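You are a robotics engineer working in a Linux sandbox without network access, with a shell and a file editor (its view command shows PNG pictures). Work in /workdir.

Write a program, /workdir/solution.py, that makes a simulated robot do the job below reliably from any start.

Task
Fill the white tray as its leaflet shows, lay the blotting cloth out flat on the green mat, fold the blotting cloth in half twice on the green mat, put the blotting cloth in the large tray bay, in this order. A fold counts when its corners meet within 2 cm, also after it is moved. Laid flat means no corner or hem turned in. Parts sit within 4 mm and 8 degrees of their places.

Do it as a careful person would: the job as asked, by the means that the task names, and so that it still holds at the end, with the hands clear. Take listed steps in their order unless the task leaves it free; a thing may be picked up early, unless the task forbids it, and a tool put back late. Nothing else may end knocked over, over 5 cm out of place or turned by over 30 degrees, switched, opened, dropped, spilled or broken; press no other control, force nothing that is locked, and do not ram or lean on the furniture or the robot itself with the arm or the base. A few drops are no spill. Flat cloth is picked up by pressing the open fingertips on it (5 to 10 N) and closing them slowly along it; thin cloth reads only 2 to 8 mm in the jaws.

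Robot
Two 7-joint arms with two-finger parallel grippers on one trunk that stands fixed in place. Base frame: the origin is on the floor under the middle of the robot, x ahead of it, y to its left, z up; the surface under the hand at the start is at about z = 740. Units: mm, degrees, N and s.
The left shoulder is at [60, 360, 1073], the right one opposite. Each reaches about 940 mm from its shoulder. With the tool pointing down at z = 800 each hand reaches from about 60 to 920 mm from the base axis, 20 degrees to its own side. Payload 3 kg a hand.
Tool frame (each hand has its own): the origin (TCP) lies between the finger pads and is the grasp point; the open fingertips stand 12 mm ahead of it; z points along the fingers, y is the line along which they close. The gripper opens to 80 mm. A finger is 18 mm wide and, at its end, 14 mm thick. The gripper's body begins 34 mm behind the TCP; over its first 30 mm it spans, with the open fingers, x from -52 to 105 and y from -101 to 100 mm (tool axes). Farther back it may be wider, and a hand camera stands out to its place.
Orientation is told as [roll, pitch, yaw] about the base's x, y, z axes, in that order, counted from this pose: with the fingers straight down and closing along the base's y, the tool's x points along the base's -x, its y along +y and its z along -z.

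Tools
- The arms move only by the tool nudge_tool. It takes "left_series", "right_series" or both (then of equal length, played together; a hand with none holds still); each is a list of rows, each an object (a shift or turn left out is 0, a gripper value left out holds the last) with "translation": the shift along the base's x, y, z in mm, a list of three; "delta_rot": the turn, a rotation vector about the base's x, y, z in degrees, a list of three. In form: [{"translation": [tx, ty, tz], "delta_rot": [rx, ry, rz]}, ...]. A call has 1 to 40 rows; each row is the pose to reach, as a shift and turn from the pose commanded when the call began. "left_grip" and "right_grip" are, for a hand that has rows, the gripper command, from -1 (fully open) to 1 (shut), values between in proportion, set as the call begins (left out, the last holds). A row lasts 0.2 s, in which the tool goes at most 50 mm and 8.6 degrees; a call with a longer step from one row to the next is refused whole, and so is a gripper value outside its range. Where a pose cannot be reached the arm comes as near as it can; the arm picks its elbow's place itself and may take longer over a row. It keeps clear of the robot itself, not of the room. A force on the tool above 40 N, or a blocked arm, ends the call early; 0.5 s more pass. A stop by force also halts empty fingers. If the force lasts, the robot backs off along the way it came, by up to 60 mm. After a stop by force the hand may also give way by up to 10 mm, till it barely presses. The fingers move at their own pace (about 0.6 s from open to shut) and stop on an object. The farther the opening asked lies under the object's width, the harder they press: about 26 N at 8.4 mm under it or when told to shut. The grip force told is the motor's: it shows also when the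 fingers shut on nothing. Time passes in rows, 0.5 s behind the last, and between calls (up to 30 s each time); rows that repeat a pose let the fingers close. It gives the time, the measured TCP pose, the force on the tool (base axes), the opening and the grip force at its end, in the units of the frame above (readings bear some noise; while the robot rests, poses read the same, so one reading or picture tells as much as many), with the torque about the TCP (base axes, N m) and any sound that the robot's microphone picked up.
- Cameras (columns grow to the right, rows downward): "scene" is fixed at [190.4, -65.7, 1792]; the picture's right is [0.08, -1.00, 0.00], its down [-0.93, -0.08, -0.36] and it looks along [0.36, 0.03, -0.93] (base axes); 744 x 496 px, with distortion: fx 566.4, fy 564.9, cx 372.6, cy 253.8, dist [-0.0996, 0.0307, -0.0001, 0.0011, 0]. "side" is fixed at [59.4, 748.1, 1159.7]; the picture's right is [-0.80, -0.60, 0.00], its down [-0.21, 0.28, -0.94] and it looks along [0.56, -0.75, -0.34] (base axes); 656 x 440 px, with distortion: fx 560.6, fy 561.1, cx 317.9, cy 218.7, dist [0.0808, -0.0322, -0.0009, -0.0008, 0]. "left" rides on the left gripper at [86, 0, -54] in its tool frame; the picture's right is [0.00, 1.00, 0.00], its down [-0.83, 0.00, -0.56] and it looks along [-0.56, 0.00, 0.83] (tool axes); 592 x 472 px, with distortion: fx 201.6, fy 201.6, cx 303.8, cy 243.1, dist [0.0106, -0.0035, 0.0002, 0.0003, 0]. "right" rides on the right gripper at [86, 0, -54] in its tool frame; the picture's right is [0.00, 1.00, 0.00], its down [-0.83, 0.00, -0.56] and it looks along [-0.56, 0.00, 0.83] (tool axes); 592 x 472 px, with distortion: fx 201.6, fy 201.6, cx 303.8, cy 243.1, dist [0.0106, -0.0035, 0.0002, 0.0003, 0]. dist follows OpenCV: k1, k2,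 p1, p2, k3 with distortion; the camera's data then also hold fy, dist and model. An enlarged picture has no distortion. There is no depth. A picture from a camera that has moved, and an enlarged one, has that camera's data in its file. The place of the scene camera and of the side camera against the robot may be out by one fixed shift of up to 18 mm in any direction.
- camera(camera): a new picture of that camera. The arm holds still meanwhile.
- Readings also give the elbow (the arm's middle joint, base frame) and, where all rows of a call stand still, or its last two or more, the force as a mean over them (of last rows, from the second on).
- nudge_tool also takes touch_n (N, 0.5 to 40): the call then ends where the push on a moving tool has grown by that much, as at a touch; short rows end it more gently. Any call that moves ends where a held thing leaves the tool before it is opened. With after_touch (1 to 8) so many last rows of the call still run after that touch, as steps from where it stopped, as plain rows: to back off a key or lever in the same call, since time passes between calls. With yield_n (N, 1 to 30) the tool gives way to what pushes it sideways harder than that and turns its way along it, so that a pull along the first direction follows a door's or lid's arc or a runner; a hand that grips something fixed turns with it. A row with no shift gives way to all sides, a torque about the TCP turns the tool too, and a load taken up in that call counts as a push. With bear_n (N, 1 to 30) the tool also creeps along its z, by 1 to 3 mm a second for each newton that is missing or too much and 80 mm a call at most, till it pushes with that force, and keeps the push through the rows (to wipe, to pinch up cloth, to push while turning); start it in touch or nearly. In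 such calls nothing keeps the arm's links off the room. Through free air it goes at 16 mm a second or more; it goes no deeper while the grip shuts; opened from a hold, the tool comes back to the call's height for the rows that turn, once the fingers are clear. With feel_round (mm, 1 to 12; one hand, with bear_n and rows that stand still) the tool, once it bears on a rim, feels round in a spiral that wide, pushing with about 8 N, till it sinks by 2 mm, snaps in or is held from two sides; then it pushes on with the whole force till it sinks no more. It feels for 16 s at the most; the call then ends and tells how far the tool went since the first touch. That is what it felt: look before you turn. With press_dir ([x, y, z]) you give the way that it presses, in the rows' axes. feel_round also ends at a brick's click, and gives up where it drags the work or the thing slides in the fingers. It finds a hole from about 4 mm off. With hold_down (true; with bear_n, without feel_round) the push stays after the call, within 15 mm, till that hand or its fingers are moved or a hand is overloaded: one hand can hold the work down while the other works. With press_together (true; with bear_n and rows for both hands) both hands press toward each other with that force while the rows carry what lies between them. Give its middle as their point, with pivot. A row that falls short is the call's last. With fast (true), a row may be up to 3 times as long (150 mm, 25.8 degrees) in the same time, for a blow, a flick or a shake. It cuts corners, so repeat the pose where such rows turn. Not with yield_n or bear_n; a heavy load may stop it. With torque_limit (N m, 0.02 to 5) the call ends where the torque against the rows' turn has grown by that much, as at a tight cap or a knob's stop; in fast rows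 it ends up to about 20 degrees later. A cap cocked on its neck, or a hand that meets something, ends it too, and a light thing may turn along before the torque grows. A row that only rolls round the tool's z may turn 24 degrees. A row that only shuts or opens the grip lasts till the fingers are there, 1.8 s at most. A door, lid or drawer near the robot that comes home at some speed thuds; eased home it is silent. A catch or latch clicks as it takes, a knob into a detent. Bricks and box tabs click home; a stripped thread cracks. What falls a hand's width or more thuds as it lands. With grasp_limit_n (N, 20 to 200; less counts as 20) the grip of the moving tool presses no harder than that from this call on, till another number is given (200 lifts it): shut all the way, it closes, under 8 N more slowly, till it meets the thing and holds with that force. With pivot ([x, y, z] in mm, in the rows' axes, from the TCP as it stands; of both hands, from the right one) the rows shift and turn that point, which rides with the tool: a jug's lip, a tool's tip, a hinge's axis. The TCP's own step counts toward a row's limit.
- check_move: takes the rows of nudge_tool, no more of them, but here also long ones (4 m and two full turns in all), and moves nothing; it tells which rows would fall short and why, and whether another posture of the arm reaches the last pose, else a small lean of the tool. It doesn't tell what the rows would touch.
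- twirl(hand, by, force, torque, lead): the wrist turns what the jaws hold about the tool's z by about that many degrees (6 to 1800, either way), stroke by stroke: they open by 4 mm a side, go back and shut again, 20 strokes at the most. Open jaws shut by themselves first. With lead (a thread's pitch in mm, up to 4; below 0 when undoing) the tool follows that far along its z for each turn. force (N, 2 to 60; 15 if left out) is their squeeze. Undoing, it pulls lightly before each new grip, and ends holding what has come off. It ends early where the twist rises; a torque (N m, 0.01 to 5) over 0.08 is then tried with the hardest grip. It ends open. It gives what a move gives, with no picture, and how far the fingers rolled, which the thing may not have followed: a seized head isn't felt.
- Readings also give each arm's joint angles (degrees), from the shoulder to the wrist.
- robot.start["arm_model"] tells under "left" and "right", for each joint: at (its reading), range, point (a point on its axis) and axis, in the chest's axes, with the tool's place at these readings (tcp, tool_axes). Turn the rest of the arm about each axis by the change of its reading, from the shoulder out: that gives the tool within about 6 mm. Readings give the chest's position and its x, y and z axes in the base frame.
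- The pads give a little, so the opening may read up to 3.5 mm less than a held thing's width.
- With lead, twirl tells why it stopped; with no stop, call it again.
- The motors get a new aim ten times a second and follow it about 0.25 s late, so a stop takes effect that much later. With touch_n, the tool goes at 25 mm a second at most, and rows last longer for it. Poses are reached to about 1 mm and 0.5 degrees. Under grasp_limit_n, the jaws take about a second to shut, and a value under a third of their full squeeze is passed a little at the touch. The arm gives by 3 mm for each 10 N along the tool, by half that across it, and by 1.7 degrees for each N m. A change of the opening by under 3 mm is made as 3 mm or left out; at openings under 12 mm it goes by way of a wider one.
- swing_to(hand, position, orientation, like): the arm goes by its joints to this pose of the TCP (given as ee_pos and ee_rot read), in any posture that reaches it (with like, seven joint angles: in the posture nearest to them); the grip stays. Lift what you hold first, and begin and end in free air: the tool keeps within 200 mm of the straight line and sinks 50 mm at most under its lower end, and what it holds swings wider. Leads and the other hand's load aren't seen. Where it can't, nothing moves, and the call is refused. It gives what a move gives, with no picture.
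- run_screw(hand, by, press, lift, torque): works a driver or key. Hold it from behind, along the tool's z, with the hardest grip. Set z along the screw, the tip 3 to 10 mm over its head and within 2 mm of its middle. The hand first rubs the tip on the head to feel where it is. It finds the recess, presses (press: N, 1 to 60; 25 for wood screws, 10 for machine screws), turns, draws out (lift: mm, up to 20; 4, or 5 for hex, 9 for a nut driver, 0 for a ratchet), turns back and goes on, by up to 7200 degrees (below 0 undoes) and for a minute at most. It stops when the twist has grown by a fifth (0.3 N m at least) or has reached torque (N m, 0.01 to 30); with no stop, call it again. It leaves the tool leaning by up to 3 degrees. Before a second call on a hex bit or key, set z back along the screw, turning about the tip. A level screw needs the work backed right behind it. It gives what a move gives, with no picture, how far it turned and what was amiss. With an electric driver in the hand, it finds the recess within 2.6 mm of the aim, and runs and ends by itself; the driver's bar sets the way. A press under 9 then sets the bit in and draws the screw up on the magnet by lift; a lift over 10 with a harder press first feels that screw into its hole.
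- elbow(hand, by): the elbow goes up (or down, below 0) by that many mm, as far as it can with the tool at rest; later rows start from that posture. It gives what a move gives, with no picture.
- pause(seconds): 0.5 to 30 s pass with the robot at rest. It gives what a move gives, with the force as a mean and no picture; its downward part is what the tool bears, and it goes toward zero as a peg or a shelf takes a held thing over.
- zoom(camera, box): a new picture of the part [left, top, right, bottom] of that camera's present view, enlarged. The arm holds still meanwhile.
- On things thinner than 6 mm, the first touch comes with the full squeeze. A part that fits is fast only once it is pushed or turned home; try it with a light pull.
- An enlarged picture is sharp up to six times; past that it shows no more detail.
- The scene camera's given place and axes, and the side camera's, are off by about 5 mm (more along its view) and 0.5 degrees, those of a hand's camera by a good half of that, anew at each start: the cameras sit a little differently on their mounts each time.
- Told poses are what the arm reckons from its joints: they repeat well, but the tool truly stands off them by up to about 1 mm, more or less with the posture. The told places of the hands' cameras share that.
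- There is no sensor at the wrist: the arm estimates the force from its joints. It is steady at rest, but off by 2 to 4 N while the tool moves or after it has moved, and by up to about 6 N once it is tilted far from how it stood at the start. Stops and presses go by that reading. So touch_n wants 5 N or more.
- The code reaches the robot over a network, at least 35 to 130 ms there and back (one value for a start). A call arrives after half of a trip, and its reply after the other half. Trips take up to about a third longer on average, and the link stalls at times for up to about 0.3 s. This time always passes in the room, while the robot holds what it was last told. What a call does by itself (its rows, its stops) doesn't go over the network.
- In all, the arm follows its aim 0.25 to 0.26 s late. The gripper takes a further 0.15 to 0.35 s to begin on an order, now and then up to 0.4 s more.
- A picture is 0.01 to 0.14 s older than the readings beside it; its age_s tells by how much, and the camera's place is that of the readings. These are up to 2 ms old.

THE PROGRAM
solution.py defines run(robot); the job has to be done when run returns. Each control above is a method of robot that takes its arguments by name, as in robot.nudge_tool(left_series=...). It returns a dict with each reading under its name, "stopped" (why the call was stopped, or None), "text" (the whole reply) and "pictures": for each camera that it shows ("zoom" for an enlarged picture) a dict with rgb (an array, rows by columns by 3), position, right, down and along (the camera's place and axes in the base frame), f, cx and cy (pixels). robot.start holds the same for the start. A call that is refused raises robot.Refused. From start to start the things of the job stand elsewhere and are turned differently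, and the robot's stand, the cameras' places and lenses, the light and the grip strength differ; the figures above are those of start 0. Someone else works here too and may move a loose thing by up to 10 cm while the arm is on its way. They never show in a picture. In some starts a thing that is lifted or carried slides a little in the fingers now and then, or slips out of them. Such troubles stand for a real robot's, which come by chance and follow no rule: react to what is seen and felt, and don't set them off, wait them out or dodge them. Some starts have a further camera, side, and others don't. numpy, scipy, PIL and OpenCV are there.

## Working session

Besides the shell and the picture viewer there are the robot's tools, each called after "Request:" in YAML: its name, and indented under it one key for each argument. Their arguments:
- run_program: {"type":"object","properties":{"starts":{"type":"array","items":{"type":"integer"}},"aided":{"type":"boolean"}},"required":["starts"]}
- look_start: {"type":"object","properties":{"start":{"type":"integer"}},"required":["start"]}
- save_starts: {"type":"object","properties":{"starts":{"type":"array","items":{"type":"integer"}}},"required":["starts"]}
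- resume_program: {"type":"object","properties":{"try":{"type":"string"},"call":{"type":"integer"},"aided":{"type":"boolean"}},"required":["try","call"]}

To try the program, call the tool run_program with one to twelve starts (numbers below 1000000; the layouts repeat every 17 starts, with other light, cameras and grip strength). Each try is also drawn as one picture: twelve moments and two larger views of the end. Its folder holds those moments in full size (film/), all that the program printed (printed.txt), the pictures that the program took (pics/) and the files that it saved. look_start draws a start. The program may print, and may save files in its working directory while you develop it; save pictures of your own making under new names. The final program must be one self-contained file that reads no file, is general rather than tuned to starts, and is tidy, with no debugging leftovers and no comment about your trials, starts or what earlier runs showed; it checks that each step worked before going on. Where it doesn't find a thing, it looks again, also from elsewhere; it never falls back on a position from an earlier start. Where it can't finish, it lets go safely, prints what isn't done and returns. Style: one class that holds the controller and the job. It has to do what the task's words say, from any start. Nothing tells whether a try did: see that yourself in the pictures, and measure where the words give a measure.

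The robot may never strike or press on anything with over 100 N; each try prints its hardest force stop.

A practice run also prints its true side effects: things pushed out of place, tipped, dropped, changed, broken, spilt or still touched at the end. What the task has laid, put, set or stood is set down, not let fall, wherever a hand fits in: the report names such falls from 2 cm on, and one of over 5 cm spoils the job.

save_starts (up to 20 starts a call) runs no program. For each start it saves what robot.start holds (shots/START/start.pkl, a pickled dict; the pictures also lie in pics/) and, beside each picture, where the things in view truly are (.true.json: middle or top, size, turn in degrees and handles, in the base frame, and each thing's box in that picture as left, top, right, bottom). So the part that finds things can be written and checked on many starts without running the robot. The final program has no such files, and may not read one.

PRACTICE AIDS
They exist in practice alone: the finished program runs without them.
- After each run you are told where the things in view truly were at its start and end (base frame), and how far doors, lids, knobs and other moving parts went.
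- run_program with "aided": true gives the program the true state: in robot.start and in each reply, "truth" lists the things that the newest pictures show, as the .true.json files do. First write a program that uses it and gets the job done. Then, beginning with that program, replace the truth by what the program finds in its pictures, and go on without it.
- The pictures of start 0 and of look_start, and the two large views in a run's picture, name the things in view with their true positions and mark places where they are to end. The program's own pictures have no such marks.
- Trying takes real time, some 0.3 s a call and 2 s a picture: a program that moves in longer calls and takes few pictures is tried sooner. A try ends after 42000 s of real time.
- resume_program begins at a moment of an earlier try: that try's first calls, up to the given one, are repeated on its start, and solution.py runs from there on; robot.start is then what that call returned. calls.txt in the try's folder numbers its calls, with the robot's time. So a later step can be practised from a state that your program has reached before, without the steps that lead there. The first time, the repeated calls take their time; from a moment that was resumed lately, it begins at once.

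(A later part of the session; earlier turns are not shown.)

```bash
cd /workdir && cat dev/p6_parts.py dev/p4_look.py
```

```text
    # ---------------------------------------------------------------- planning grasps

    def obstacles(self, *but):
        return np.vstack([carry(pose, SOLIDS[name]) for name, pose in self.things.items()
                          if name in SOLIDS and name not in but])

    @staticmethod
    def room(pose, opening, points):
        """The gripper's clearance at a pose and on its way down to it."""
        gaps = [clearance((pose[0] + UP * rise, pose[1]), opening, points) for rise in (0, 20)]
        return min(gaps + [lowest(pose, opening)[1] - BENCH - 12])

    def strain(self, hand, pose):
        """What it costs the arm to hold a pose; infinite where it can't."""
        if not self.reaches(hand, pose):
            return np.inf
        yaw, lean = yaw_and_lean(pose[1])
        return (0.1 * norm(lean) + 0.05 * max(0, abs(self.roll(hand, pose[0], yaw)) - 90)
                + 0.1 * max(0, 15 - self.spare_reach(hand, pose)))

    def grasps(self, thing):
        """Ways to take a part, each as its cost, the gripper's pose and the part's pose in the gripper."""
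        pose = self.things[thing]
        offsets, spins, rolls = {
            "plate": ((0, -10, 10, -18, 18), (0, 180), (0,)),
            "cup": ((0,), range(0, 360, 15), (0,)),
            "brush": (range(-50, 41, 10), (0, 180), (0, -4, 4, -8, 8, -12, 12, -18, 18))}[thing]
        for offset, spin, pitch, roll in product(offsets, spins, (0, -8, 8, -16, 16, -24, 24), rolls):
            yaw = heading(pose[1][:, 0]) + spin
            rot = tool_rot(yaw, (pitch * toward(yaw) + roll * toward(yaw + 90))[:2])
            if thing == "brush":
                tcp = carry(pose, [offset, 0, 0]) - (TIP - 7) * rot[:, 2]
                shallow = max(0.0, BENCH - 0.7 - lowest((tcp, rot), 12)[0])
                tcp, axis = tcp - shallow * rot[:, 2], pose[1][:, 0]
                across = unit(np.cross(axis, rot[:, 2]))
                part = pose[0], np.c_[axis, across, np.cross(axis, across)]
                cost = 0.004 * (offset - 5) ** 2 + 0.2 * abs(roll) + 2 * shallow if shallow < 4 else np.inf
            else:
                point = carry(pose, [offset, 0, 8.5 if thing == "plate" else 24])
                tcp = point - TIP * rot[:, 2]
                tcp = tcp + UP * (point[2] - lowest((tcp, rot), 0)[0])
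                part = pose if thing == "plate" else placed(*pose[0][:2], yaw, pose[0][2])
                cost = 0.2 * abs(offset)
            if cost < np.inf:
                yield cost + 0.1 * abs(pitch), (tcp, rot), chain(inverse((tcp, rot)), part)

    def places(self, thing):
        """The poses in which a part sits in the tray as the leaflet shows."""
        spins = {"plate": (0, 180), "cup": range(0, 360, 15), "brush": (0,)}[thing]
        return [chain(self.things["tray"], (np.array(PLACES[thing]), turn(UP * spin))) for spin in spins]

    def spare_places(self, thing):
        """Free spots on the mat, to put a part down for a while."""
        spots = carry(self.things["mat"], list(product((-80, 0, 80), (80, 20, -40, -100), [4.5 * (thing == "brush")])))
        free = [spot for spot in spots if np.linalg.norm((self.obstacles(thing) - spot)[:, :2], axis=1).min() > 110]
        return [(spot, turn(UP * yaw)) for spot in free[:4] for yaw in range(0, 360, 45)]

    def plan(self, thing, places):
        """The best hand, gripper pose, hold and place (by its number) to move a part; None if there is none."""
        points, picks, best = self.obstacles(thing), [], (np.inf, None)
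        for cost, pose, held in self.grasps(thing):
            costs = {hand: cost + self.strain(hand, pose) for hand in HANDS}
            if min(costs.values()) == np.inf:
                continue
            gap = min(self.room(pose, JAWS[thing][1], points), clearance(pose, JAWS[thing][0], points))
            if gap > 0.5:
                picks += [(costs[hand] + max(0, 6 - gap), hand, pose, held) for hand in HANDS]
        for cost, hand, pose, held in sorted(picks, key=lambda pick: pick[0]):
            for number, place in enumerate(places):
                end = chain(place, inverse(held))
                total = cost + self.strain(hand, end) + 0.004 * norm(turn_vector(end[1] @ pose[1].T))
                if total < best[0] and (gap := self.room((end[0] + UP * 3, end[1]), JAWS[thing][2], points)) > 0.5:
                    total += max(0, 3 - gap)
                    best = min(best, (total, (hand, pose, held, number)), key=lambda option: option[0])
        return best[1]

    # ---------------------------------------------------------------- moving parts

    def hover(self, hand, thing, pose, opening, height):
        """Stand over a pose at a thing and look; returns the pose set right by what the hand sees."""
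        fixed = chain(inverse(self.things[thing]), pose)
        self.park([other(hand)])
        self.travel({hand: (at_height(pose[0], BENCH + height), pose[1])}, opening=opening)
        if not self.still_there(self.look(hand), thing):
            raise Unfinished(f"the {thing} has been moved")
        return pose if thing == "brush" else chain(self.things[thing], fixed)

    def lower(self, hand, pose):
        """Go down to a pose, gently at the end; returns how far short of it something stopped the hand."""
        if self.move({hand: [(at_height(pose[0], self.aim[hand][0][2]), pose[1]), (pose[0] + UP * 14, pose[1])]}, 14):
            self.move({hand: pose}, 4, touch_n=7)
        return self.pose(hand)[0][2] - pose[0][2]

    def holds(self, hand, thing):
        return -5 < self.width(hand) - JAWS[thing][0] < 3.5

    def carry_part(self, hand, thing, held, goal):
        """Carry a part to a pose of the gripper, as low as the things in the way allow."""
        start, points = self.aim[hand], self.obstacles(thing)
        low, high = SOLIDS[thing].min(axis=0) - 10, SOLIDS[thing].max(axis=0) + [10, 10, 100]
        shares = np.linspace(0, 1, 17)
        for rise, late in product((0, 15, 35, 60, 110), (1, 2.5)):
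            ends = [(at_height(point, max(start[0][2], goal[0][2]) + rise), rot) for point, rot in (start, goal)]
            path = [(a[0], b[1]) for a, b in zip(self.between(hand, *ends, ease(shares)),
                                                 self.between(hand, *ends, ease(shares) ** late))]
            inside = (local(chain(pose, held), points) for pose in path[3:])
            if (all(clearance(pose, JAWS[thing][0], points) > 8 for pose in path[3:])
                    and not any(((low < near) & (near < high)).all(axis=1).any() for near in inside)):
                break
        short = norm(goal[0] - start[0]) < 10 and norm(turn_vector(goal[1] @ start[1].T)) < 5
        if not self.move({hand: goal if short else path + [goal]}, 30) or not self.holds(hand, thing):
            raise Unfinished(f"the {thing} left the fingers")

    def line_up(self, hand, thing, held, places, number):
        """Lift a part and bring it over its place; returns the gripper's pose for setting it down."""
        self.shift([hand], UP * 32, 8)
        for height in (30, 30, 110, 30, 110, 30):
            goal = chain(places(thing)[number], inverse(held))
            self.carry_part(hand, thing, held, (goal[0] + UP * height, goal[1]))
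            self.things[thing] = chain(self.pose(hand), held)
            with suppress(Unfinished):
                if places != self.places or self.still_there(self.look(hand), "tray") and height == 30:
                    return chain(places(thing)[number], inverse(held))
        raise Unfinished("the tray was lost from sight")

    def move_part(self, thing, places):
        """Take a part and set it down at one of its places. Returns False if no grasp can do that."""
        plan = self.plan(thing, places(thing))
        if plan is None:
            return False
        hand, pose, held, number = plan
        pose = self.hover(hand, thing, pose, JAWS[thing][1], 85 if thing == "cup" else 60)
        if self.lower(hand, pose) > 3:
            raise Unfinished(f"something lies in the way to the {thing}")
        self.grip([hand], 0)
        try:
            if not self.holds(hand, thing):
                raise Unfinished(f"the {thing} was not caught")
            pose = self.line_up(hand, thing, held, places, number)
        finally:
            self.grip([hand], 0)
            if self.holds(hand, thing):
                self.lower(hand, (pose[0] + UP * (thing == "plate"), pose[1]))
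            self.things[thing] = chain(pose, held)
            self.grip([hand], max(JAWS[thing][2], self.width(hand) + 6), 3)
            self.shift([hand], UP * 45, 12)
        return True

    def rake(self, thing, pull, spots, opening):
        """Draw a thing along, the fingertips behind it at the best of the spots (point, distance, cost)."""
        points, others, options = self.obstacles(), self.obstacles(thing, "leaflet"), []
        for (spot, distance, cost), hand, pitch, gap in product(spots, HANDS, range(0, 25, 4), (11, 13, 16, 20)):
            rot = tool_rot(heading(-pull), -pull[:2] * pitch)
            tcp = spot - pull * gap - TIP * rot[:, 2]
            pose = tcp + UP * (spot[2] - lowest((tcp, rot), opening)[0]), rot
            by = pull * (gap - 9 + max(12, distance))
            room = min(self.room(pose, opening, points), clearance((pose[0] + by, rot), opening, others))
            if room > 0.3:
                options.append((cost + self.strain(hand, pose) + 2 * max(0, 4 - room), hand, pose, by))
        cost, hand, pose, by = min(options, key=lambda option: option[0], default=(np.inf,) * 4)
        if cost == np.inf:
            return False
        if self.lower(hand, self.hover(hand, thing, pose, opening, 60)) > 3:
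            raise Unfinished(f"the fingers did not get behind the {thing}")
        self.shift([hand], by, 4)
        self.shift([hand], -pull * 3 + UP * 45, 12)
        return True

    def shift_rest(self):
        """Draw the brush rest a little toward the robot, once only. Returns whether it did."""
        if self.rest_shifted:
            return False
        rest = self.things["rest"]
        pull = rest[1][:, 1] * -np.sign(rest[1][:, 1] @ self.things["leaflet"][1][:, 0])
        self.rest_shifted = self.rake("rest", pull, [(rest[0] - pull * 15 + UP * 12, 38, 0)], 80)
        return self.rest_shifted

    def draw_out(self, thing):
        """Make room for the gripper's body between a part and the leaflet. Returns False if that can't be done."""
        pose, leaflet = self.things[thing], self.things["leaflet"]
        pull = -leaflet[1][:, 0]
        if thing != "brush":
            behind = pose[0] - pull * ((pose[0] - carry(pose, SOLIDS[thing])) @ pull).max()
            return self.rake(thing, pull, [(behind + UP * 8, 84 + local(leaflet, pose[0])[0], 0)], 30)
        others, spots, least = local(leaflet, self.obstacles("brush", "leaflet")), [], np.inf
        for s in range(-50, 51, 5):
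            spot = carry(pose, [s, 0, 0])
            swept = line((s - 14 if s > 0 else -85, 0, 0), (85 if s > 0 else s + 14, 0, 0))[:, :3]
            ahead, beside, _ = (local(leaflet, carry(pose, swept))[:, None] - others).T
            free = ahead[(np.abs(beside) < 6) & (ahead > 0)].min(initial=200) - 26
            wanted = 74 + local(leaflet, spot)[0]
            least = min(least, wanted - free)
            spots.append((spot - pull * 4.5 - UP * min(6.0, spot[2] - BENCH - 1.5), min(wanted, free),
                          0.03 * abs(s) + 0.3 * max(0, wanted - free)))
        return least > 18 and self.shift_rest() or self.rake("brush", pull, spots, 0) or self.shift_rest()

    def brush_over_plate(self):
        """Heights over the bench of those points of the brush that lie within the plate's outline."""
        brush = local(self.things["plate"], carry(self.things["brush"], SOLIDS["brush"]))
        return brush[(np.abs(brush[:, :2]) < [42, 27]).all(axis=1), 2]

    def misplaced(self, thing, slack):
        """Whether a part, as last seen, is off its place in the tray by more than the slack."""
        point, rot = chain(inverse(self.things["tray"]), self.things[thing])
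        angle = {"plate": wrap(heading(rot[:, 0]), 180), "cup": 0, "brush": heading(rot[:, 0])}[thing]
        return norm((point - PLACES[thing])[:2]) > slack or abs(angle) > 1.8 * slack

    def fetch(self, thing):
        """One step toward getting a part into the tray."""
        if thing == "plate" and len(self.brush_over_plate()):
            self.measure_brush()
            if (self.brush_over_plate() > 16).any():
                if self.move_part("brush", self.spare_places) or self.draw_out("brush"):
                    return
                raise Unfinished("no way to take the brush off the plate was found")
        if thing == "brush":
            self.measure_brush()
        on_mat = (np.abs(local(self.things["mat"], self.things[thing][0])[:2]) < 130).all()
        if not (self.move_part(thing, self.places) or not on_mat and self.move_part(thing, self.spare_places)
                or self.draw_out(thing)):
            raise Unfinished(f"no way to take the {thing} was found")

    def make_room(self):
        """Slide the tray a little where it leaves too little room for the work; True if it did."""
        tray, home, mat = self.things["tray"], self.tray_home, self.things["mat"]
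        loose = np.vstack([self.obstacles("tray", *self.filled), self.cloth])[::3]
        rim = rectangle(*TRAY_SIZE, 0, step=400)[:, :3]
        pinches = self.line_grasp(*self.cloth_edge(), PINCH / 2 + HEM).values()

        def cost(pose):
            free = local(mat, carry(pose, rim))[:, 1].min() + MAT_SIZE[1] / 2
            gap = beyond_tray(pose, loose).min()
            room = min(clearance(pinch, PINCH, carry(pose, FULL_TRAY)) for pinch in pinches)
            shift, spin = norm(pose[0] - tray[0]), norm(turn_vector(pose[1] @ tray[1].T))
            return (max(0, 318 - free) + 2 * max(0, 18 - gap) + 4 * max(0, 7 - room)
                    + 0.1 * shift + 0.3 * spin + 5 * (shift + spin > 0))

        goals = [(home[0] + [dx, dy, 0], turn(UP * spin) @ home[1]) for dx in (0, -12, -24, 12)
                 for dy in range(-44, 45, 4) for spin in range(-20, 21, 5) if np.hypot(dx, dy) < 45]
        goal, options = min([tray] + goals, key=cost), []
        if goal is tray:
            return False
        for (u, v, yaw), spin, hand in product(((0, 153, 0), (100, 60, 90), (-100, 60, 90)), (0, 180), HANDS):
            hold = np.array([u, v, TIP + 6.5]), tool_rot(yaw + spin)
            start, end = chain(tray, hold), chain(goal, hold)
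            options.append((self.strain(hand, start) + self.strain(hand, end) - 0.05 * norm(end[0] - start[0])
                            + max(0, 5 - self.room(start, 24, self.obstacles("tray"))), hand, hold))
        _, hand, hold = min(options, key=lambda option: option[0])
        if self.lower(hand, self.hover(hand, "tray", chain(tray, hold), 24, 70)) > 3:
            raise Unfinished("the fingers did not get over the tray's wall")
        self.grip([hand], 0)
        self.move({hand: chain(goal, hold)}, 6)
        self.grip([hand], 24, 3)
        self.shift([hand], UP * 45, 15)
        self.remember("tray", goal)
        self.tray_home = home
        return True

    def fill_tray(self, slack=2.8):
        """Bring each part to its place, looking at the bench again after every move."""
        self.filled = []
        self.survey("tray", "leaflet", "rest", *PLACES)
        for thing in PLACES:
            for count in range(10):
                if not self.misplaced(thing, slack if count < 4 else 3.6):
                    break
                self.attempt(self.fetch, thing)
                self.survey("tray", "leaflet", "rest", *(part for part in PLACES if part not in self.filled))
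            else:
                raise Unfinished(f"the {thing} is not in its place")
            self.filled.append(thing)

    # ---------------------------------------------------------------- looking

    def view(self, camera, picture):
        """A picture with its camera's place, corrected as far as that is known."""
        rgb = picture["rgb"].astype(np.float32)
        view = corrected({
            "camera": camera, "rgb": rgb, "white": self.white.get(camera, np.full(3, rgb.mean())),
            "hidden": np.zeros(rgb.shape[:2], bool), "shades": {},
            "told": (np.array(picture["position"]), np.c_[picture["right"], picture["down"], picture["along"]]),
            "mount": self.pose(camera)[1] if camera in HANDS else np.eye(3),
            "lens": np.zeros(5) if picture.get("dist") is None else picture["dist"],
            "focal": np.array([picture["f"], picture.get("fy") or picture["f"]]),
            "centre": np.array([picture["cx"], picture["cy"]])}, self.errors[camera])
        if camera not in HANDS:
            return view
        boxes, pose = gripper_boxes(self.width(camera)), self.pose(camera)
        finger = np.array([corner for box in boxes[:3] for corner in product(*box.T)])
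        view["hidden"][int(project(view, carry(pose, boxes[3, 1] * [1, 0, 1]))[1]):] = True
        return hiding(view, [carry(pose, finger * [1, side, 1]) for side in (1, -1)])

    def look(self, camera):
        return self.view(camera, self.robot.camera(camera=camera)["pictures"][camera])

    def zoom(self, middle, half, tiles=1):
        """Enlarged scene pictures that together show the bench within half of the middle."""
        scene = self.view("scene", self.overview)
        size = np.array(scene["rgb"].shape[1::-1])
        corners = project(scene, at_height(middle, BENCH) + rectangle(*np.multiply(half, [2, 2]), 10, step=50)[:, :3])
        low, high = corners.min(axis=0).clip(0, size - 40), corners.max(axis=0).clip(40, size)
        views, part = [], (high - low) / tiles
        for place in product(range(tiles), repeat=2):
            box = np.r_[(low + part * place - 4).clip(0), (low + part * place + part + 4).clip(0, size)]
            reply = self.robot.zoom(camera="scene", box=box.astype(int).tolist())
            views.append(self.view("scene", reply["pictures"]["zoom"]))
        return views

    def look_from(self, hand, point, yaw=0.0):
        """A picture from a hand whose fingertips stand at that point."""
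        self.park([other(hand)])
        self.travel({hand: self.tips(hand, point, yaw)}, opening=80)
        return self.look(hand)

    def look_at(self, point):
        hand = "left" if point[1] > -20 else "right"
        return self.look_from(hand, at_height(point, BENCH + 170) - [60, 0, 0])

    def calibrate(self):
        """Find mat and tray, and from views of both work out how each camera sits and tints."""
        for aside in (290, 170, 420, 290):
            self.park()
            self.errors = {camera: np.zeros(6) for camera in self.errors}
            self.overview = self.robot.camera(camera="scene")["pictures"]["scene"]
            scene = [self.view("scene", self.overview)]
            told = search(scene, "mat", np.array([550, -200, BENCH]), (280, 550), range(-4, 5))[1]
            told = fit(scene, "mat", told, (12, 6, 3, 2), leeway=(20, 0, 0))[0]
            middle, views = np.array([np.clip(told[0] - 20, 450, 560), told[1], BENCH]), []
            for hand, y, yaws in (("left", aside + 20, (0, -90, -170)), ("right", 130, (0, 170, 90)),
                                  ("right", -120, (90,))):
                views += [self.look_from(hand, middle + [0, y, 228], yaw) for yaw in yaws]
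            self.park()
            mat = fit(views[3:], "mat", search(views[3:4], "mat", at_height(told, BENCH), 50, range(-2, 3))[1])
            self.errors["scene"][:3] = mat[0] - told
            beside = mat[0] + [-20, aside, 0]
            views += self.zoom(mat[0], 240) + self.zoom(beside, 250)
            errors, poses = fit_cameras(views, {"mat": mat}, self.errors)
            chosen = views[0], views[3], views[-1]
            poses["tray"] = max((search([corrected(view, errors[view["camera"]])], "tray", beside, 160, range(0, 360, 2))
                                 for view in chosen), key=lambda found: found[0])[1]
            errors, poses = fit_cameras(views, poses, errors)
            chosen = [corrected(view, errors[view["camera"]]) for view in chosen]
            if all(agreement([view], "tray", poses["tray"]) > 0.68 for view in chosen):
                floor = carry(poses["tray"], rectangle(100, 100, TRAY_FLOOR, BAY)[:, :3])
                for view in chosen:
                    colours = sample(view["rgb"], project(view, floor)[None])[0]
                    self.white[view["camera"]] = np.nanmedian(colours, axis=0) * BENCH_TO_TRAY
                self.errors, self.things, self.tray_home = errors, poses, poses["tray"]
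                return
        raise Unfinished("the mat and the tray were not found")

    def may_lie(self, thing, points):
        """Where a thing is to be sought: the leaflet behind the tray, all else in front of the leaflet."""
        ahead = local(self.things["mat"], points)
        if thing == "tray":
            return ahead[..., 0] < 250
        if thing == "leaflet":
            return (ahead[..., 0] > 170) & (ahead[..., 1] > 250) & (beyond_tray(self.things["tray"], points) > 15)
        return local(self.things["leaflet"], points)[..., 0] < 10

    def sightings(self, thing):
        """Ever wider looks for a thing, each giving its pose or None."""
        known, allowed = self.things.get(thing), partial(self.may_lie, thing)
        level = [0, 0, 8 * (thing == "brush")]
        if known is not None:
            yield find(self.scene, thing, known[0], 25, heading(known[1][:, 0]))
        if thing != "cup":
            yield find(self.scene, thing, carry(self.things["mat"], WORK_MIDDLE) + level, WORK_HALF, allowed=allowed)
        if known is not None:
            yield find([self.look_at(known[0])], thing, known[0], 25)
        for spot in carry(self.things["mat"], [[170, 570, 0], [170, 330, 0], [0, 500, 0], [50, 100, 0]]):
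            yield find([self.look_at(spot)], thing, spot + level, 200, allowed=allowed)

    def survey(self, *names):
        """Take new pictures of the bench and find these things anew."""
        self.park()
        self.scene = self.zoom(carry(self.things["mat"], WORK_MIDDLE), WORK_HALF, tiles=2)
        for thing in names:
            pose = next((pose for pose in self.sightings(thing) if pose is not None), None)
            if pose is None:
                raise Unfinished(f"the {thing} was not found")
            self.remember(thing, pose)

    def remember(self, thing, pose):
        """Note a thing's pose; what has been put in the tray goes with it."""
        tray = self.things["tray"]
        if thing == "tray":
            if norm(pose[0] - tray[0]) > 15:
                self.tray_home = pose
            for part in self.filled:
                self.things[part] = chain(pose, chain(inverse(tray), self.things[part]))
        if thing in ("tray", "plate", "cup"):
            raised = thing != "tray" and beyond_tray(tray, pose[0]) == 0
            pose = placed(*pose[0][:2], heading(pose[1][:, 0]), BENCH + TRAY_FLOOR * raised)
        self.things[thing] = pose

    def still_there(self, view, thing):
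        """Take a thing's pose from a hand's view; False if it is not where it was thought to be."""
        before = self.things[thing]
        if thing == "tray":
            cloth = cv2.dilate((shade(view, "teal") > 0.35).astype(np.uint8), np.ones((3, 3), np.uint8))
            view = hiding(view, [carry(self.things[part], SOLIDS[part]) for part in ("plate", "cup")])
            view["hidden"] |= cloth > 0
        pose = fit([view], thing, before, leeway=(0.3 * (thing == "tray"), 0, 0))
        if thing in ("plate", "cup") and agreement([view], thing, pose) < 0.62:
            pose = fit([view], thing, pose, (8, 5, 2.5, 1.5), leeway=(4, 6, 6) if thing == "plate" else (3, 0, 0))
        if agreement([view], thing, pose) < 0.42:
            pose = find([view], thing, before[0], 125, heading(before[1][:, 0]), partial(self.may_lie, thing))
            if pose is None:
                raise Unfinished(f"the {thing} was lost from sight")
        self.remember(thing, pose)
        return norm((pose[0] - before[0])[:2]) < 7

    def measure_brush(self):
        """The brush may rest on other things: views from two sides give its height and slope."""
        pose = self.things["brush"]
        hand = "left" if pose[0][1] > -20 else "right"
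        side = 1 if hand == "left" else -1
        foot = at_height(carry(pose, [-25, 0, 0]), BENCH)
        aside = 140 * side * (side * pose[1][0, 0] * pose[1][1, 0] > 0.2)
        views = [self.look_from(hand, foot + [-60, aside, 100]), self.look_from(hand, foot + [-15, 0, 140], -90 * side)]
        for reaches in ((14, 8, 4, 2), (4, 2, 1.5)):
            pose = tip_first(views, fit(views + self.scene, "brush", pose, reaches, leeway=(12, 0, 6)))
        if sum(agreement([view], "brush", pose) for view in views) < 0.75:
            raise Unfinished("the brush was lost from sight")
        self.things["brush"] = pose

    def see_cloth(self, middle=None):
        """The cloth's outline, sought near the middle if one is given and else on the whole bench."""
        self.park()
        outline = None if middle is None else cloth_outline(self.zoom(middle, 210), middle, 260)
        if outline is None or np.abs(outline - middle).max() > 200:
            self.survey("tray")
            middle = carry(self.things["mat"], WORK_MIDDLE)
            outline = cloth_outline(self.scene, middle, WORK_HALF)
        for spot in carry(self.things["mat"], [[0, 550, 0], [0, 0, 0], [0, 280, 0]]):
            if outline is None:
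                outline = cloth_outline([self.look_at(spot)], spot, 260)
        if outline is None:
            raise Unfinished("the cloth was not found")
        self.cloth = outline
        return outline

    def corners(self, outline):
        """An outline's corners: near left, near right, far right, far left."""
        ways = np.array([[-1, 1, 0], [-1, -1, 0], [1, -1, 0], [1, 1, 0]]) @ self.things["mat"][1].T
        return [outline[np.argmax(outline @ way)] + way * 0.7 for way in ways]

    def edge_point(self, point, outward):
        """Where a finger's width of the cloth ends, going outward along a line through the point."""
        offsets = self.cloth - point
        return point + outward * (offsets[np.abs(offsets @ np.cross(UP, outward)) < 10] @ outward).max()

    def cloth_rim(self, view):
        """How strongly a view shows cloth just inside and just outside the outline last seen."""
        outline = self.cloth + UP
        inward = np.cross(UP, np.roll(outline, -8, axis=0) - np.roll(outline, 8, axis=0))
        inward /= np.linalg.norm(inward, axis=1, keepdims=True) + 1e-9
        return (sample(shade(view, "teal"), project(view, outline + k * inward)[None])[0] for k in (6, -6))

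    def check_cloth(self, view):
        """Make sure that the cloth's edges are where they were: those near a hand, or else those seen from above."""
        inside, outside = self.cloth_rim(view)
        near = np.isfinite(inside - outside) & (np.linalg.norm((self.cloth - view["place"])[:, :2], axis=1) < 100)
        if near.any() and ((inside - outside)[near] > 0.15).mean() > 0.6:
            return
        inside, outside = self.cloth_rim(self.zoom(self.cloth.mean(axis=0), 210)[0])
        if ((inside > 0.5) & (outside < 0.5)).mean() < 0.15 or (outside > 0.5).mean() > 0.03:
            raise Unfinished("the cloth has been moved")
```

```bash
cd /workdir && cat dev/t_log.py dev/t_rep.py dev/t_key.py dev/t_s3.py dev/mkt.sh dev/t_all.py; cat dev/t_v6.py; head -c 600 dev/t_emb.py
```

```text
    NM={'tray':'build-up tray','plate':'welled mixing plate','cup':'rinsing cup','brush':'build-up brush','rest':'wooden brush rest','cloth':'blotting cloth'}
    def tr(self):
        return {t['name']:t for t in self.robot.camera(camera='scene').get('truth',[])}
    def wrap_log(self,name,f):
        g=getattr(self,name)
        def w(*a,**k):
            r=g(*a,**k); m=f(r,*a,**k)
            if m: print(m)
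            return r
        setattr(self,name,w)
    def log_parts(self):
        np.set_printoptions(suppress=True,precision=1)
        def err(t):
            T=self.tr().get(self.NM[t]); p=self.things[t]
            return None if T is None else (local(p,T['centre'])-[0,0,{'plate':7.5,'cup':25}.get(t,0)]).round(1).tolist()
        self.wrap_log('measure_brush',lambda r:(e:=err('brush')) and norm(e)>1.3 and f"mb {e}")
        self.wrap_log('rake',lambda r,t,*a:f"rake {t} {r}")
        self.wrap_log('plan',lambda r,t,p:f"plan {t} none" if r is None else t=='brush' and f"plan {r[0][0]} s{-(r[2][0]-[0,0,8])@r[2][1][:,0]:.0f} lean{yaw_and_lean(r[1][1])[1].round().tolist()}")
        def off(r,t,*a):
            p=chain(inverse(self.things['tray']),self.things[t])[0]-PLACES[t]
            return (1.5<norm(p[:2])<30) and f"off {t} {p.round(1).tolist()} err {err(t)}"
        self.wrap_log('misplaced',off)
    def end_parts(self):
        T=self.tr(); tr=T['build-up tray']; tr=placed(*tr['centre'][:2],tr['yaw'])
        print('END',[(local(tr,T[self.NM[k]]['centre'])-PLACES[k]-[0,0,{'plate':7.5,'cup':25}.get(k,0)]).round().astype(int).tolist() for k in PLACES if self.NM[k] in T],self.state['time_s'])
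    def rep(self,tag):
        """truth of the cloth after see_cloth"""
        import pickle
        t=self.tr().get('blotting cloth'); C=np.array(t['own_corners'],float); D=np.linalg.norm(C[:,None]-C,axis=2); K=np.array(self.corners(self.cloth))
        self.kept=getattr(self,'kept',[])+[(tag,self.cloth,t)]; pickle.dump((self.kept,self.things,self.errors,self.white),open('kept.pkl','wb')); pickle.dump({k:getattr(self,k) for k in ('things','errors','white','overview','tray_home','filled')},open('job.pkl','wb'))
        I=lambda a:str(np.round(a).astype(int).tolist()).replace(' ','')
        seen=I([norm(K[i]-K[i-1]) for i in range(4)])
        if tag=='flat': print(tag,t['lies_open'],seen,round(area(self.cloth)/270**2,3),'z',t['top_z'])
        elif tag=='strip': print(tag,I(C[0]-C[3]) if D[0,3]<D[0,1] else I(C[0]-C[1]),I(C[1]-C[2]) if D[0,3]<D[0,1] else I(C[3]-C[2]),seen)
        else: print(tag,round(D.max()),I(C-[*C.mean(0)[:2],BENCH]),seen,t['top_z'])
    def rep(self,tag):
        import pickle
        t=self.tr().get('blotting cloth'); K=np.array(self.corners(self.cloth))
        I=lambda a:str(np.round(a).astype(int).tolist()).replace(' ','')
        self.kept=getattr(self,'kept',[])+[(tag,self.cloth,t)]; pickle.dump((self.kept,self.things,self.errors,self.white),open('kept.pkl','wb')); pickle.dump({k:getattr(self,k) for k in ('things','errors','white','overview','tray_home','filled')},open('job.pkl','wb'))
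        seen=I([norm(K[i]-K[(i+1)%4]) for i in range(4)])
        if t is None: return print('S',tag,seen)
        C=np.array(t['own_corners'],float); D=np.linalg.norm(C[:,None]-C,axis=2)
        if self.stage==0:
            print('S',tag,t['lies_open'],round(area(self.cloth)/270**2,3),I([corner_angle(self.cloth,c) for c in K]),'z',t['top_z'])
            self.order=[int(np.argmin(np.linalg.norm(C-K[i],axis=1))) for i in (2,1,0,3)]
        elif self.stage==1:
            C=C[self.order]; print('S',tag,I(C[1]-C[0]),I(C[2]-C[3]),seen)
        else:
            C=C[self.order]; print('S',tag,'GAP',round(D.max()),I(C[1:]-C[0]),seen,t['top_z'])
    def stage_log(self):
        s=self._cs(); self.rep(s); return s
    def play(self,paths,opening=None,**o):
        r=self._play(paths,opening,**o)
        if not r and 'touch_n' not in o:
            import inspect
            print('STOP',[f.function for f in inspect.stack()[1:4] if f.function not in('move','shift','w','run','<module>')][:2],str(self.state['stopped'])[68:80] or self.state['stopped'],end=' ')
        return r
    def number(self):
        K={3: [513, 176, 1011, 484, -234, 1058], 8: [438, 296, 1016, 531, -174, 1058], 5: [598, 326, 1000, 521, -88, 998], 9: [516, 347, 1014, 587, -160, 1014], 2: [485, 308, 1066, 596, -225, 1064], 11: [582, 326, 1066, 572, -94, 1002], 13: [507, 349, 1013, 409, -35, 1060], 6: [446, 331, 1031, 652, -147, 976], 14: [591, 292, 1057, 556, -261, 1026], 7: [598, 268, 989, 533, -236, 981], 0: [544, 381, 1056, 526, -119, 1064], 10: [493, 222, 986, 516, -204, 1074], 15: [609, 269, 1075, 552, -308, 1020], 12: [391, 348, 1076, 635, -123, 1075], 16: [416, 336, 1062, 508, -79, 1014], 4: [457, 289, 993, 621, -202, 996], 1: [452, 253, 976, 623, -151, 1068]}
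        me=np.r_[self.robot.start['left_ee_pos'],self.robot.start['right_ee_pos']]
        return min(K,key=lambda k:norm(me-K[k]))
    def sub(self,tag,hand='right'):
        r=self.robot.camera(camera=hand); t={t['name']:t for t in r.get('truth',[])}.get('blotting cloth') or self.tr().get('blotting cloth')
        if t is None: return
        C=np.array(t['own_corners'],float)[self.order]
        I=lambda a:str(np.round(a).astype(int).tolist()).replace(' ','')
        p,r=self.pose(hand); D=np.linalg.norm(C[:,None]-C,axis=2).max()
        L=(C-carry((p,r),[0,0,TIP]))@r*[1,1,-1]
        print(tag,round(D),I(L)[1:-1]+' z%.1f w%.1f'%(lowest((p,r),0)[0]-BENCH,self.width(hand)) if tag not in('dn','op') else '',end=' | ')
    def take_corner(self, hand):
        near_left, corner, far_right, opposite = self.corners(self.cloth)
        inward = unit(opposite - corner); yaw=heading(inward)
        view=self.reach_cloth({hand: self.tips(hand, corner + inward * CORNER_DEPTH, yaw, 80, inward[:2] * CORNER_PITCH)}, 80)[hand]
        a,b=toward(yaw-45),toward(yaw+45)
        corner=corner-a*edge_shift(view,corner+b*16,-a)-b*edge_shift(view,corner+a*16,-b)
        spot=corner+inward*CORNER_DEPTH; grasp=self.tips(hand, spot, yaw, 80, inward[:2] * CORNER_PITCH)
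        self.press({hand: grasp}, self.D); point,rot=self.aim[hand]
        for opening in self.STEPS:
            self.move({hand:(point+inward*self.ADV*max(0,1-opening/70),rot)},3,opening=opening)
            if self.LOG: self.sub(opening)
        self.shut_on_cloth([hand]); self.sub('sh'); spot=spot+inward*self.ADV
        self.carry_cloth([{hand: self.tips(hand, spot + inward * 80 * k * k + UP * (4 + (PACKET_HANG + 75) * k), yaw,
                                           0, inward[:2] * CORNER_PITCH)} for k in ease(np.arange(1, 17) / 16)])
        self.sub('up')
        return yaw
    def run(self):
        import traceback
        global CORNER_DEPTH,CORNER_PITCH
        CORNER_DEPTH,CORNER_PITCH=self.DEPTH,self.P
        try:
            self.restore(); self.order=[1,0,3,2]; self.stage=3; self.mode='A'; self.see_cloth(self.cloth_place())
            c=self.corners(self.cloth); mid=np.mean(c,axis=0)+[25,15,0]; yaw=self.take_corner('right')
            touch,end=mid+toward(yaw)*100,mid-toward(yaw)*(95-CORNER_DEPTH)
            over=self.tips('right',at_height(touch,BENCH+PACKET_HANG+79),yaw,0,toward(yaw)[:2]*CORNER_PITCH)
            self.carry_cloth([{'right':p} for p in self.between('right',self.aim['right'],over,ease(np.arange(1,11)/10))])
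            self.lay_packet('right',yaw,touch,end); self.see_cloth(self.cloth_place()); self.rep('again')
        except Exception as e:
            print(traceback.format_exc()[-400:] if not isinstance(e,Unfinished) else e)
#!/bin/bash
# mkt.sh file 'A=1;B=2' [more files]: build with class attributes set
cd /workdir; f=$1; echo "    $2" > dev/t_tmp.py; shift; shift; bash dev/mk.sh dev/t_tmp.py "$@" $f
    def stage_log(self):
        s=self._cs(); self.rep(s); return s
    def run(self):
        import traceback
        self.log_parts()
        self.wrap_log('make_room',lambda r:r and f"slid {(self.things['tray'][0]-self.tray_home[0])[:2].round()}")
        self._cs=self.cloth_stage; self.cloth_stage=self.stage_log
        try: self._run()
        except Exception as e: print(traceback.format_exc()[-500:])
        self.end_parts()
    def sub(self,tag,hand='right'):
        if tag in('0','lo','un','rel','dn','op'): return
        r=self.robot.camera(camera=hand); t={t['name']:t for t in r.get('truth',[])}.get('blotting cloth') or self.tr().get('blotting cloth')
        if t is None: return
        C=np.array(t['own_corners'],float)[self.order]
        p,r=self.pose(hand); L=(C-carry((p,r),[0,0,TIP]))@r*[1,1,-1]
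        with open('sub.txt','a') as f: print(self.V,tag,np.round(L).astype(int).tolist(),round(lowest((p,r),0)[0]-BENCH,1),self.width(hand),self.state['right_wrist_force'],file=f)
        if tag=='up': print(self.V,str(np.round(L[:,::2]).astype(int).tolist()).replace(' ','')[1:-1],end=' ')
    def take_corner(self, hand):
        global CORNER_PITCH
        CORNER_PITCH,D,ADV={'a':(-12,.8,0),'b':(-3,1,0),'c':(-3,1,16),'d':(-12,.8,16),'e':(5,1,8)}[self.V]
        near_left, corner, far_right, opposite = self.corners(self.cloth)
        inward = unit(opposite - corner); yaw=heading(inward)
        view=self.reach_cloth({hand: self.tips(hand, corner + inward * CORNER_DEPTH, yaw, 80, inward[:2] * CORNER_PITCH)}, 80)[hand]
        a,b=toward(yaw-45),toward(yaw+45)
        corner=corner-a*edge_shift(view,corner+b*16,-a)-b*edge_shift(view,corner+a*16,-b)
        spot=corner+inward*CORNER_DEPTH; grasp=self.tips(hand, spot, yaw, 80, inward[:2] * CORNER_PITCH)
        self.press({hand: grasp}, D); point,rot=grasp[0]-UP*D,grasp[1]; self.sub(80)
        for opening in (64,48,32,16):
            for _ in range(3):
                if self.move({hand:(point+inward*ADV*max(0,1-opening/70),rot)},3,opening=opening): break
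            self.sub(opening)
        self.shut_on_cloth([hand]); self.sub('sh'); spot=spot+inward*ADV
        self.carry_cloth([{hand: self.tips(hand, spot + inward * 80 * k * k + UP * (4 + (PACKET_HANG + 75) * k), yaw,
                                           0, inward[:2] * CORNER_PITCH)} for k in ease(np.arange(1, 17) / 16)])
        self.sub('up')
        return yaw
    def again(self,by):
        c=self.corners(self.cloth); mid=np.mean(c,axis=0)+by; yaw=self.take_corner('right')
        touch,end=mid+toward(yaw)*100,mid-toward(yaw)*(95-CORNER_DEPTH)
        over=self.tips('right',at_height(touch,BENCH+PACKET_HANG+79),yaw,0,toward(yaw)[:2]*CORNER_PITCH)
        self.carry_cloth([{'right':p} for p in self.between('right',self.aim['right'],over,ease(np.arange(1,11)/10))])
        self.lay_packet('right',yaw,touch,end); self.see_cloth(self.cloth_place()); self.rep('again')
    def run(self):
        import traceback
        i=[0,1,2,3,5,7,9,10,12,13,14,15].index(self.number()); self.over=-10; self.mode='A'
        Vs=['abc','bcd','cda','dab','eac','bde','ced','dce','aeb','bad','cbe','dca'][i]
        try:
            self.calibrate(); self.survey('tray','leaflet','rest',*PLACES); self.see_cloth()
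            for self.stage,step in enumerate((self.spread_cloth,self.fold_across,self.fold_over,self.put_away)):
                if self.stage==3:
                    self.V=Vs[0]; self.again([25,15,0]); self.V=Vs[1]; self.again([0,0,0]); self.V=Vs[2]
                step(); self.see_cloth(carry(self.things["tray"], [*BAY, 0]) if self.stage == 3 else self.cloth_place()); self.rep(self.cloth_stage())
                if self.cloth_stage()==0 and self.stage<2: return
        except Exception as e:
            print(traceback.format_exc()[-400:] if not isinstance(e,Unfinished) else e)
    def restore(self):
        import pickle,base64,zlib
        S=pickle.loads(zlib.decompress(base64.b64decode(b'eJy1mHlYU8caxkEIIoiACwJVEasWRBGsVuFCZhCUxVTF4oKyBQiETTAkKG4IJWxGgxqUReuGYq9eimxalXMCVKRy2QoVoaggi1XQUBQXQHPPSU5otZIc+zx3/iB8583M92a+mfllsk81bZKRkqR5Ckz2CEx4amxm0NbASAH+v0oYnS3g6W3lhEVEm3v7hbMY5mGcUHYQncWiRwt4471ZDL/wrZFsFsePLTgi4FEk7xTwxm71l77liGCVEldgr+wrSBSsE5isUl6lwhUw1XkUf3Z0BAPvMiZgmSA5Saqq8JRtBKtXr3YRY03yZ5USW+CbbK+/YtczpXeiOBht59jtoR4pXHTLalBslAgFmMwcy9TAszDHj+RYpZIgYE5Otnea+Uo8IBaLQO/qxQF+NFOUBd64DHcFI/uAIR6DL3+X6trrO8ZX9+ciRd68hsh3wVTnA27olf5cqrgPdyECeJ4EAU+VjX+ojyTkStLpP
```

```bash
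cd /workdir && for d in runs/072_start*; do echo "$d: $(grep -v '^S [012] ' $d/printed.txt | sed -n 1,2p | cut -c1-220 | tr '\n' '|')"; done; echo; sed -n 1,8p runs/072_start0/sub.txt; cat dev/t_v5.py | head -60
```

```text
runs/072_start0: lv 1 S 3 GAP 7 [[1,5,1],[-3,3,2],[-1,6,4]] [137,133,138,142] 755.0|a [17,-5],[23,7],[22,8],[24,22] S again GAP 8 [[-1,-2,2],[-3,0,1],[-2,3,7]] [138,129,139,143] 758.0|
runs/072_start1: lv -1 S 3 GAP 8 [[-1,4,0],[-3,5,2],[3,7,3]] [134,134,139,139] 755.0|b [17,-1],[27,12],[19,10],[8,14] S again GAP 16 [[0,-7,1],[0,3,3],[8,5,8]] [139,133,136,140] 753.0|
runs/072_start10: lv 5 S 3 GAP 10 [[1,1,1],[-3,1,4],[1,7,7]] [138,137,138,141] 757.0|d [13,-1],[26,12],[24,9],[16,15] S again GAP 16 [[2,-8,5],[-1,1,2],[1,8,6]] [146,130,137,142] 757.0|
runs/072_start12: lv -1 S 3 GAP 8 [[1,4,1],[4,4,2],[5,5,3]] [137,139,136,140] 756.0|a [14,-3],[20,0],[16,6],[19,15] S again GAP 14 [[-3,-5,1],[1,2,2],[3,6,7]] [141,138,138,139] 754.0|
runs/072_start13: lv -9 S 3 GAP 7 [[1,5,1],[-3,5,2],[-1,6,4]] [137,132,136,140] 754.0|b [23,1],[29,16],[24,13],[19,25] S again GAP 11 [[0,-7,5],[0,-2,4],[4,-1,10]] [141,132,138,140] 756.0|
runs/072_start14: lv 3 S 3 GAP 10 [[1,1,1],[-9,3,0],[-6,3,7]] [132,137,137,142] 756.0|c [12,3],[16,6],[22,16],[20,28] S again GAP 31 [[-1,-31,0],[-7,-27,9],[-9,-25,12]] [138,134,138,142] 757.0|
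runs/072_start15: lv 20 lv 11 S 3 GAP 7 [[-3,3,0],[-6,4,2],[0,3,2]] [135,136,137,139] 756.0|d [18,-6],[30,8],[25,10],[24,17] S again GAP 11 [[-5,-3,2],[-2,3,2],[3,3,7]] [139,134,139,141] 761.0|
runs/072_start2: STOP ['draw_hem', 'lay_out'] t at 40 N (t S 0 0.99 1.009 [99,95,92,80] z 748.0|
runs/072_start3: lv -16 S 3 GAP 13 [[1,0,1],[-3,-1,2],[10,-2,3]] [136,135,137,140] 760.0|d [13,1],[27,9],[28,10],[21,16] S again GAP 16 [[2,-15,4],[-2,-5,1],[7,-5,6]] [148,130,136,139] 761.0|
runs/072_start5: lv -7 S 3 GAP 8 [[-1,4,0],[-4,6,1],[-2,7,2]] [138,131,138,140] 755.0|e [19,8],[18,25],[14,22],[11,28] S again GAP 26 [[-22,7,12],[-19,7,13],[-17,7,14]] [127,137,139,139] 762.0|
runs/072_start7: lv 1 S 3 GAP 11 [[1,1,1],[-1,3,5],[10,2,5]] [139,135,137,138] 761.0|b [12,1],[21,23],[22,15],[13,17] S again GAP 14 [[1,-9,10],[2,-3,8],[12,-4,7]] [144,134,137,139] 759.0|
runs/072_start9: lv 2 S 3 GAP 8 [[-2,5,0],[-3,4,4],[-1,6,5]] [137,134,136,139] 756.0|c [24,9],[24,17],[22,21],[20,30] S again GAP 11 [[-2,-3,5],[0,3,5],[2,7,6]] [136,135,135,140] 757.0|

a 80 [[25, -3, -6], [21, 0, -5], [25, 1, -5], [22, 2, -3]] 0.2 79.8 [-0.8, 0.2, 3.2]
a 64 [[25, -3, -6], [21, -1, -4], [25, 2, -4], [20, -5, -2]] 0.2 63.8 [-0.5, 0.4, 3.8]
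a 48 [[24, 0, -6], [22, 1, -3], [23, 6, -2], [22, 2, 5]] 0.1 47.9 [0.5, -0.1, 3.1]
a 32 [[20, 1, 1], [20, 1, 2], [24, 5, 8], [24, 2, 11]] 0.1 30.4 [0.2, 1.7, 3.0]
a 16 [[18, 0, 0], [21, 0, 7], [22, 2, 12], [24, 1, 17]] 0.0 16.0 [-1.6, 0.8, 2.5]
a sh [[17, 0, -4], [22, 0, 8], [22, 8, 8], [24, -3, 22]] 0.0 4.6 [-1.0, -0.6, 3.1]
a up [[17, 0, -5], [23, 0, 7], [22, 7, 8], [24, -4, 22]] 249.4 4.6 [0.6, -3.2, -1.8]
b 80 [[28, -4, -1], [30, -5, 1], [30, -3, 0], [28, -1, 6]] -0.3 80.2 [-0.1, -0.1, 3.4]
    def sub(self,tag,hand='right'):
        if tag=='0': return print('over',self.over,'w',self.width(hand),end=' ')
        if tag in('lo','un'): return
        if tag=='sh': return print('P',self.mode,'w',self.width(hand),'z',round(lowest(self.pose(hand),0)[0]-BENCH,1),end=' ')
        r=self.robot.camera(camera=hand); t={t['name']:t for t in r.get('truth',[])}.get('blotting cloth') or self.tr().get('blotting cloth')
        if t is None: return
        C=np.array(t['own_corners'],float)[self.order]
        I=lambda a:str(np.round(a).astype(int).tolist()).replace(' ','')
        if tag=='rel': return print(tag,I(C[2:]-C[0])[1:-1],end=' | ')
        p,r=self.pose(hand); D=np.linalg.norm(C[:,None]-C,axis=2).max()
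        L=(C-carry((p,r),[0,0,TIP]))@r*[1,1,-1]
        print(tag,round(D),I(L)[1:-1] if tag=='up' else '',end=' | ')
    def again(self):
        c=self.corners(self.cloth); mid=np.mean(c,axis=0)+[25,15,0]; yaw=self.take_corner('right')
        touch,end=mid+toward(yaw)*100,mid-toward(yaw)*(95-CORNER_DEPTH)
        over=self.tips('right',at_height(touch,BENCH+PACKET_HANG+79),yaw,0,toward(yaw)[:2]*CORNER_PITCH)
        self.carry_cloth([{'right':p} for p in self.between('right',self.aim['right'],over,ease(np.arange(1,11)/10))])
        self.lay_packet('right',yaw,touch,end); self.see_cloth(self.cloth_place()); self.rep('again')
        print('  moved',(np.mean(self.corners(self.cloth),axis=0)-mid)[:2].round())
    def run(self):
        import traceback
        i=[0,1,2,3,5,7,9,10,12,13,14,15].index(self.number()); self.over=[-9,-12][i//2%2]; self.mode='AB'[i%2]
        self.wrap_log('shortfall',lambda r,*a:r and print('short',r,end=' '))
        try:
            self.calibrate(); self.survey('tray','leaflet','rest',*PLACES); self.see_cloth()
            for self.stage,step in enumerate((self.spread_cloth,self.fold_across,self.fold_over,self.put_away)):
                if self.stage==3: self.again(); self.mode='AB'[self.mode=='A']
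                step(); self.see_cloth(carry(self.things["tray"], [*BAY, 0]) if self.stage == 3 else self.cloth_place()); self.rep(self.cloth_stage())
                if self.cloth_stage()==0 and self.stage<2: return
            print('  moved',(local(self.things['tray'],np.mean(self.corners(self.cloth),axis=0))[:2]-BAY).round())
        except Exception as e:
            print(traceback.format_exc()[-400:] if not isinstance(e,Unfinished) else e)
```

```bash
cd /workdir && ls runs | tail -60 | tr '\n' ' '; for d in runs/06[89]_* runs/07[01]_*; do echo "== $d"; cat $d/printed.txt | cut -c1-700; done
```

```text
059_start12 060_start12 061_start12 062_start12 063_start12 064_start12 065_start12 066_start12 067_start0 067_start1 067_start10 067_start12 067_start13 067_start14 067_start15 067_start2 067_start3 067_start5 067_start7 067_start9 068_start12 069_start12 070_start9 071_start2 072_start0 072_start1 072_start10 072_start12 072_start13 072_start14 072_start15 072_start2 072_start3 072_start5 072_start7 072_start9 073_start17 073_start18 073_start19 073_start20 073_start21 073_start22 073_start24 073_start25 073_start26 073_start27 073_start28 073_start29 074_start0 074_start1 074_start10 074_start12 074_start13 074_start14 074_start15 074_start2 074_start3 074_start5 074_start7 074_start9 == runs/068_start12
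a [37.8, 38.2] [406. 676. 650. 384.] None
0 [2.2, 2.5] [426. 660. 641. 400.] None
== runs/069_start12
a [41.8, 42.1] [406. 677. 650. 384.] None
0 [4.7, 7.2] [426. 663. 637. 400.] None
== runs/070_start9
64 137 [-108,10,21],[23,5,-5],[25,6,-6],[25,-1,-5] z-0.2 w64.0 | 48 135 [-108,10,21],[22,7,-5],[23,10,-4],[25,2,-3] z-0.2 w48.0 | 32 137 [-108,10,21],[24,7,0],[24,6,3],[27,1,4] z-0.2 w31.0 | 16 135 [-108,11,21],[24,3,3],[22,1,5],[27,-2,9] z-0.1 w15.1 | sh 133 [-107,11,20],[24,0,0],[19,8,-1],[24,-12,10] z-0.3 w3.8 | up 205 [-65,29,-171],[23,0,-1],[20,8,-2],[23,-12,10] z249.1 w3.8 | dn 169  | op 168  | S again GAP 168 [[-109,-114,2],[-118,-115,1],[-115,-122,7]] [170,127,220,60] 785.0
== runs/071_start2
64 27 [6,19,-2],[24,-1,-6],[25,4,3],[24,5,9] z0.2 w63.8 | 48 28 [5,17,-2],[22,0,-6],[25,2,4],[24,2,11] z0.2 w47.7 | 32 27 [5,11,-2],[18,8,-3],[24,1,8],[25,1,14] z0.2 w31.5 | 16 30 [3,9,-3],[19,-10,1],[22,-2,9],[25,-1,15] z0.2 w15.6 | sh 34 [-1,2,-2],[23,-2,-4],[19,-5,3],[25,-7,18] z0.1 w4.4 | up 35 [0,2,-4],[22,-3,-3],[18,-5,3],[25,-6,18] z249.2 w4.4 | dn 34  | op 34  | S again GAP 31 [[-3,-31,1],[-7,-24,8],[-10,-20,12]] [133,140,101,143] 767.0
```

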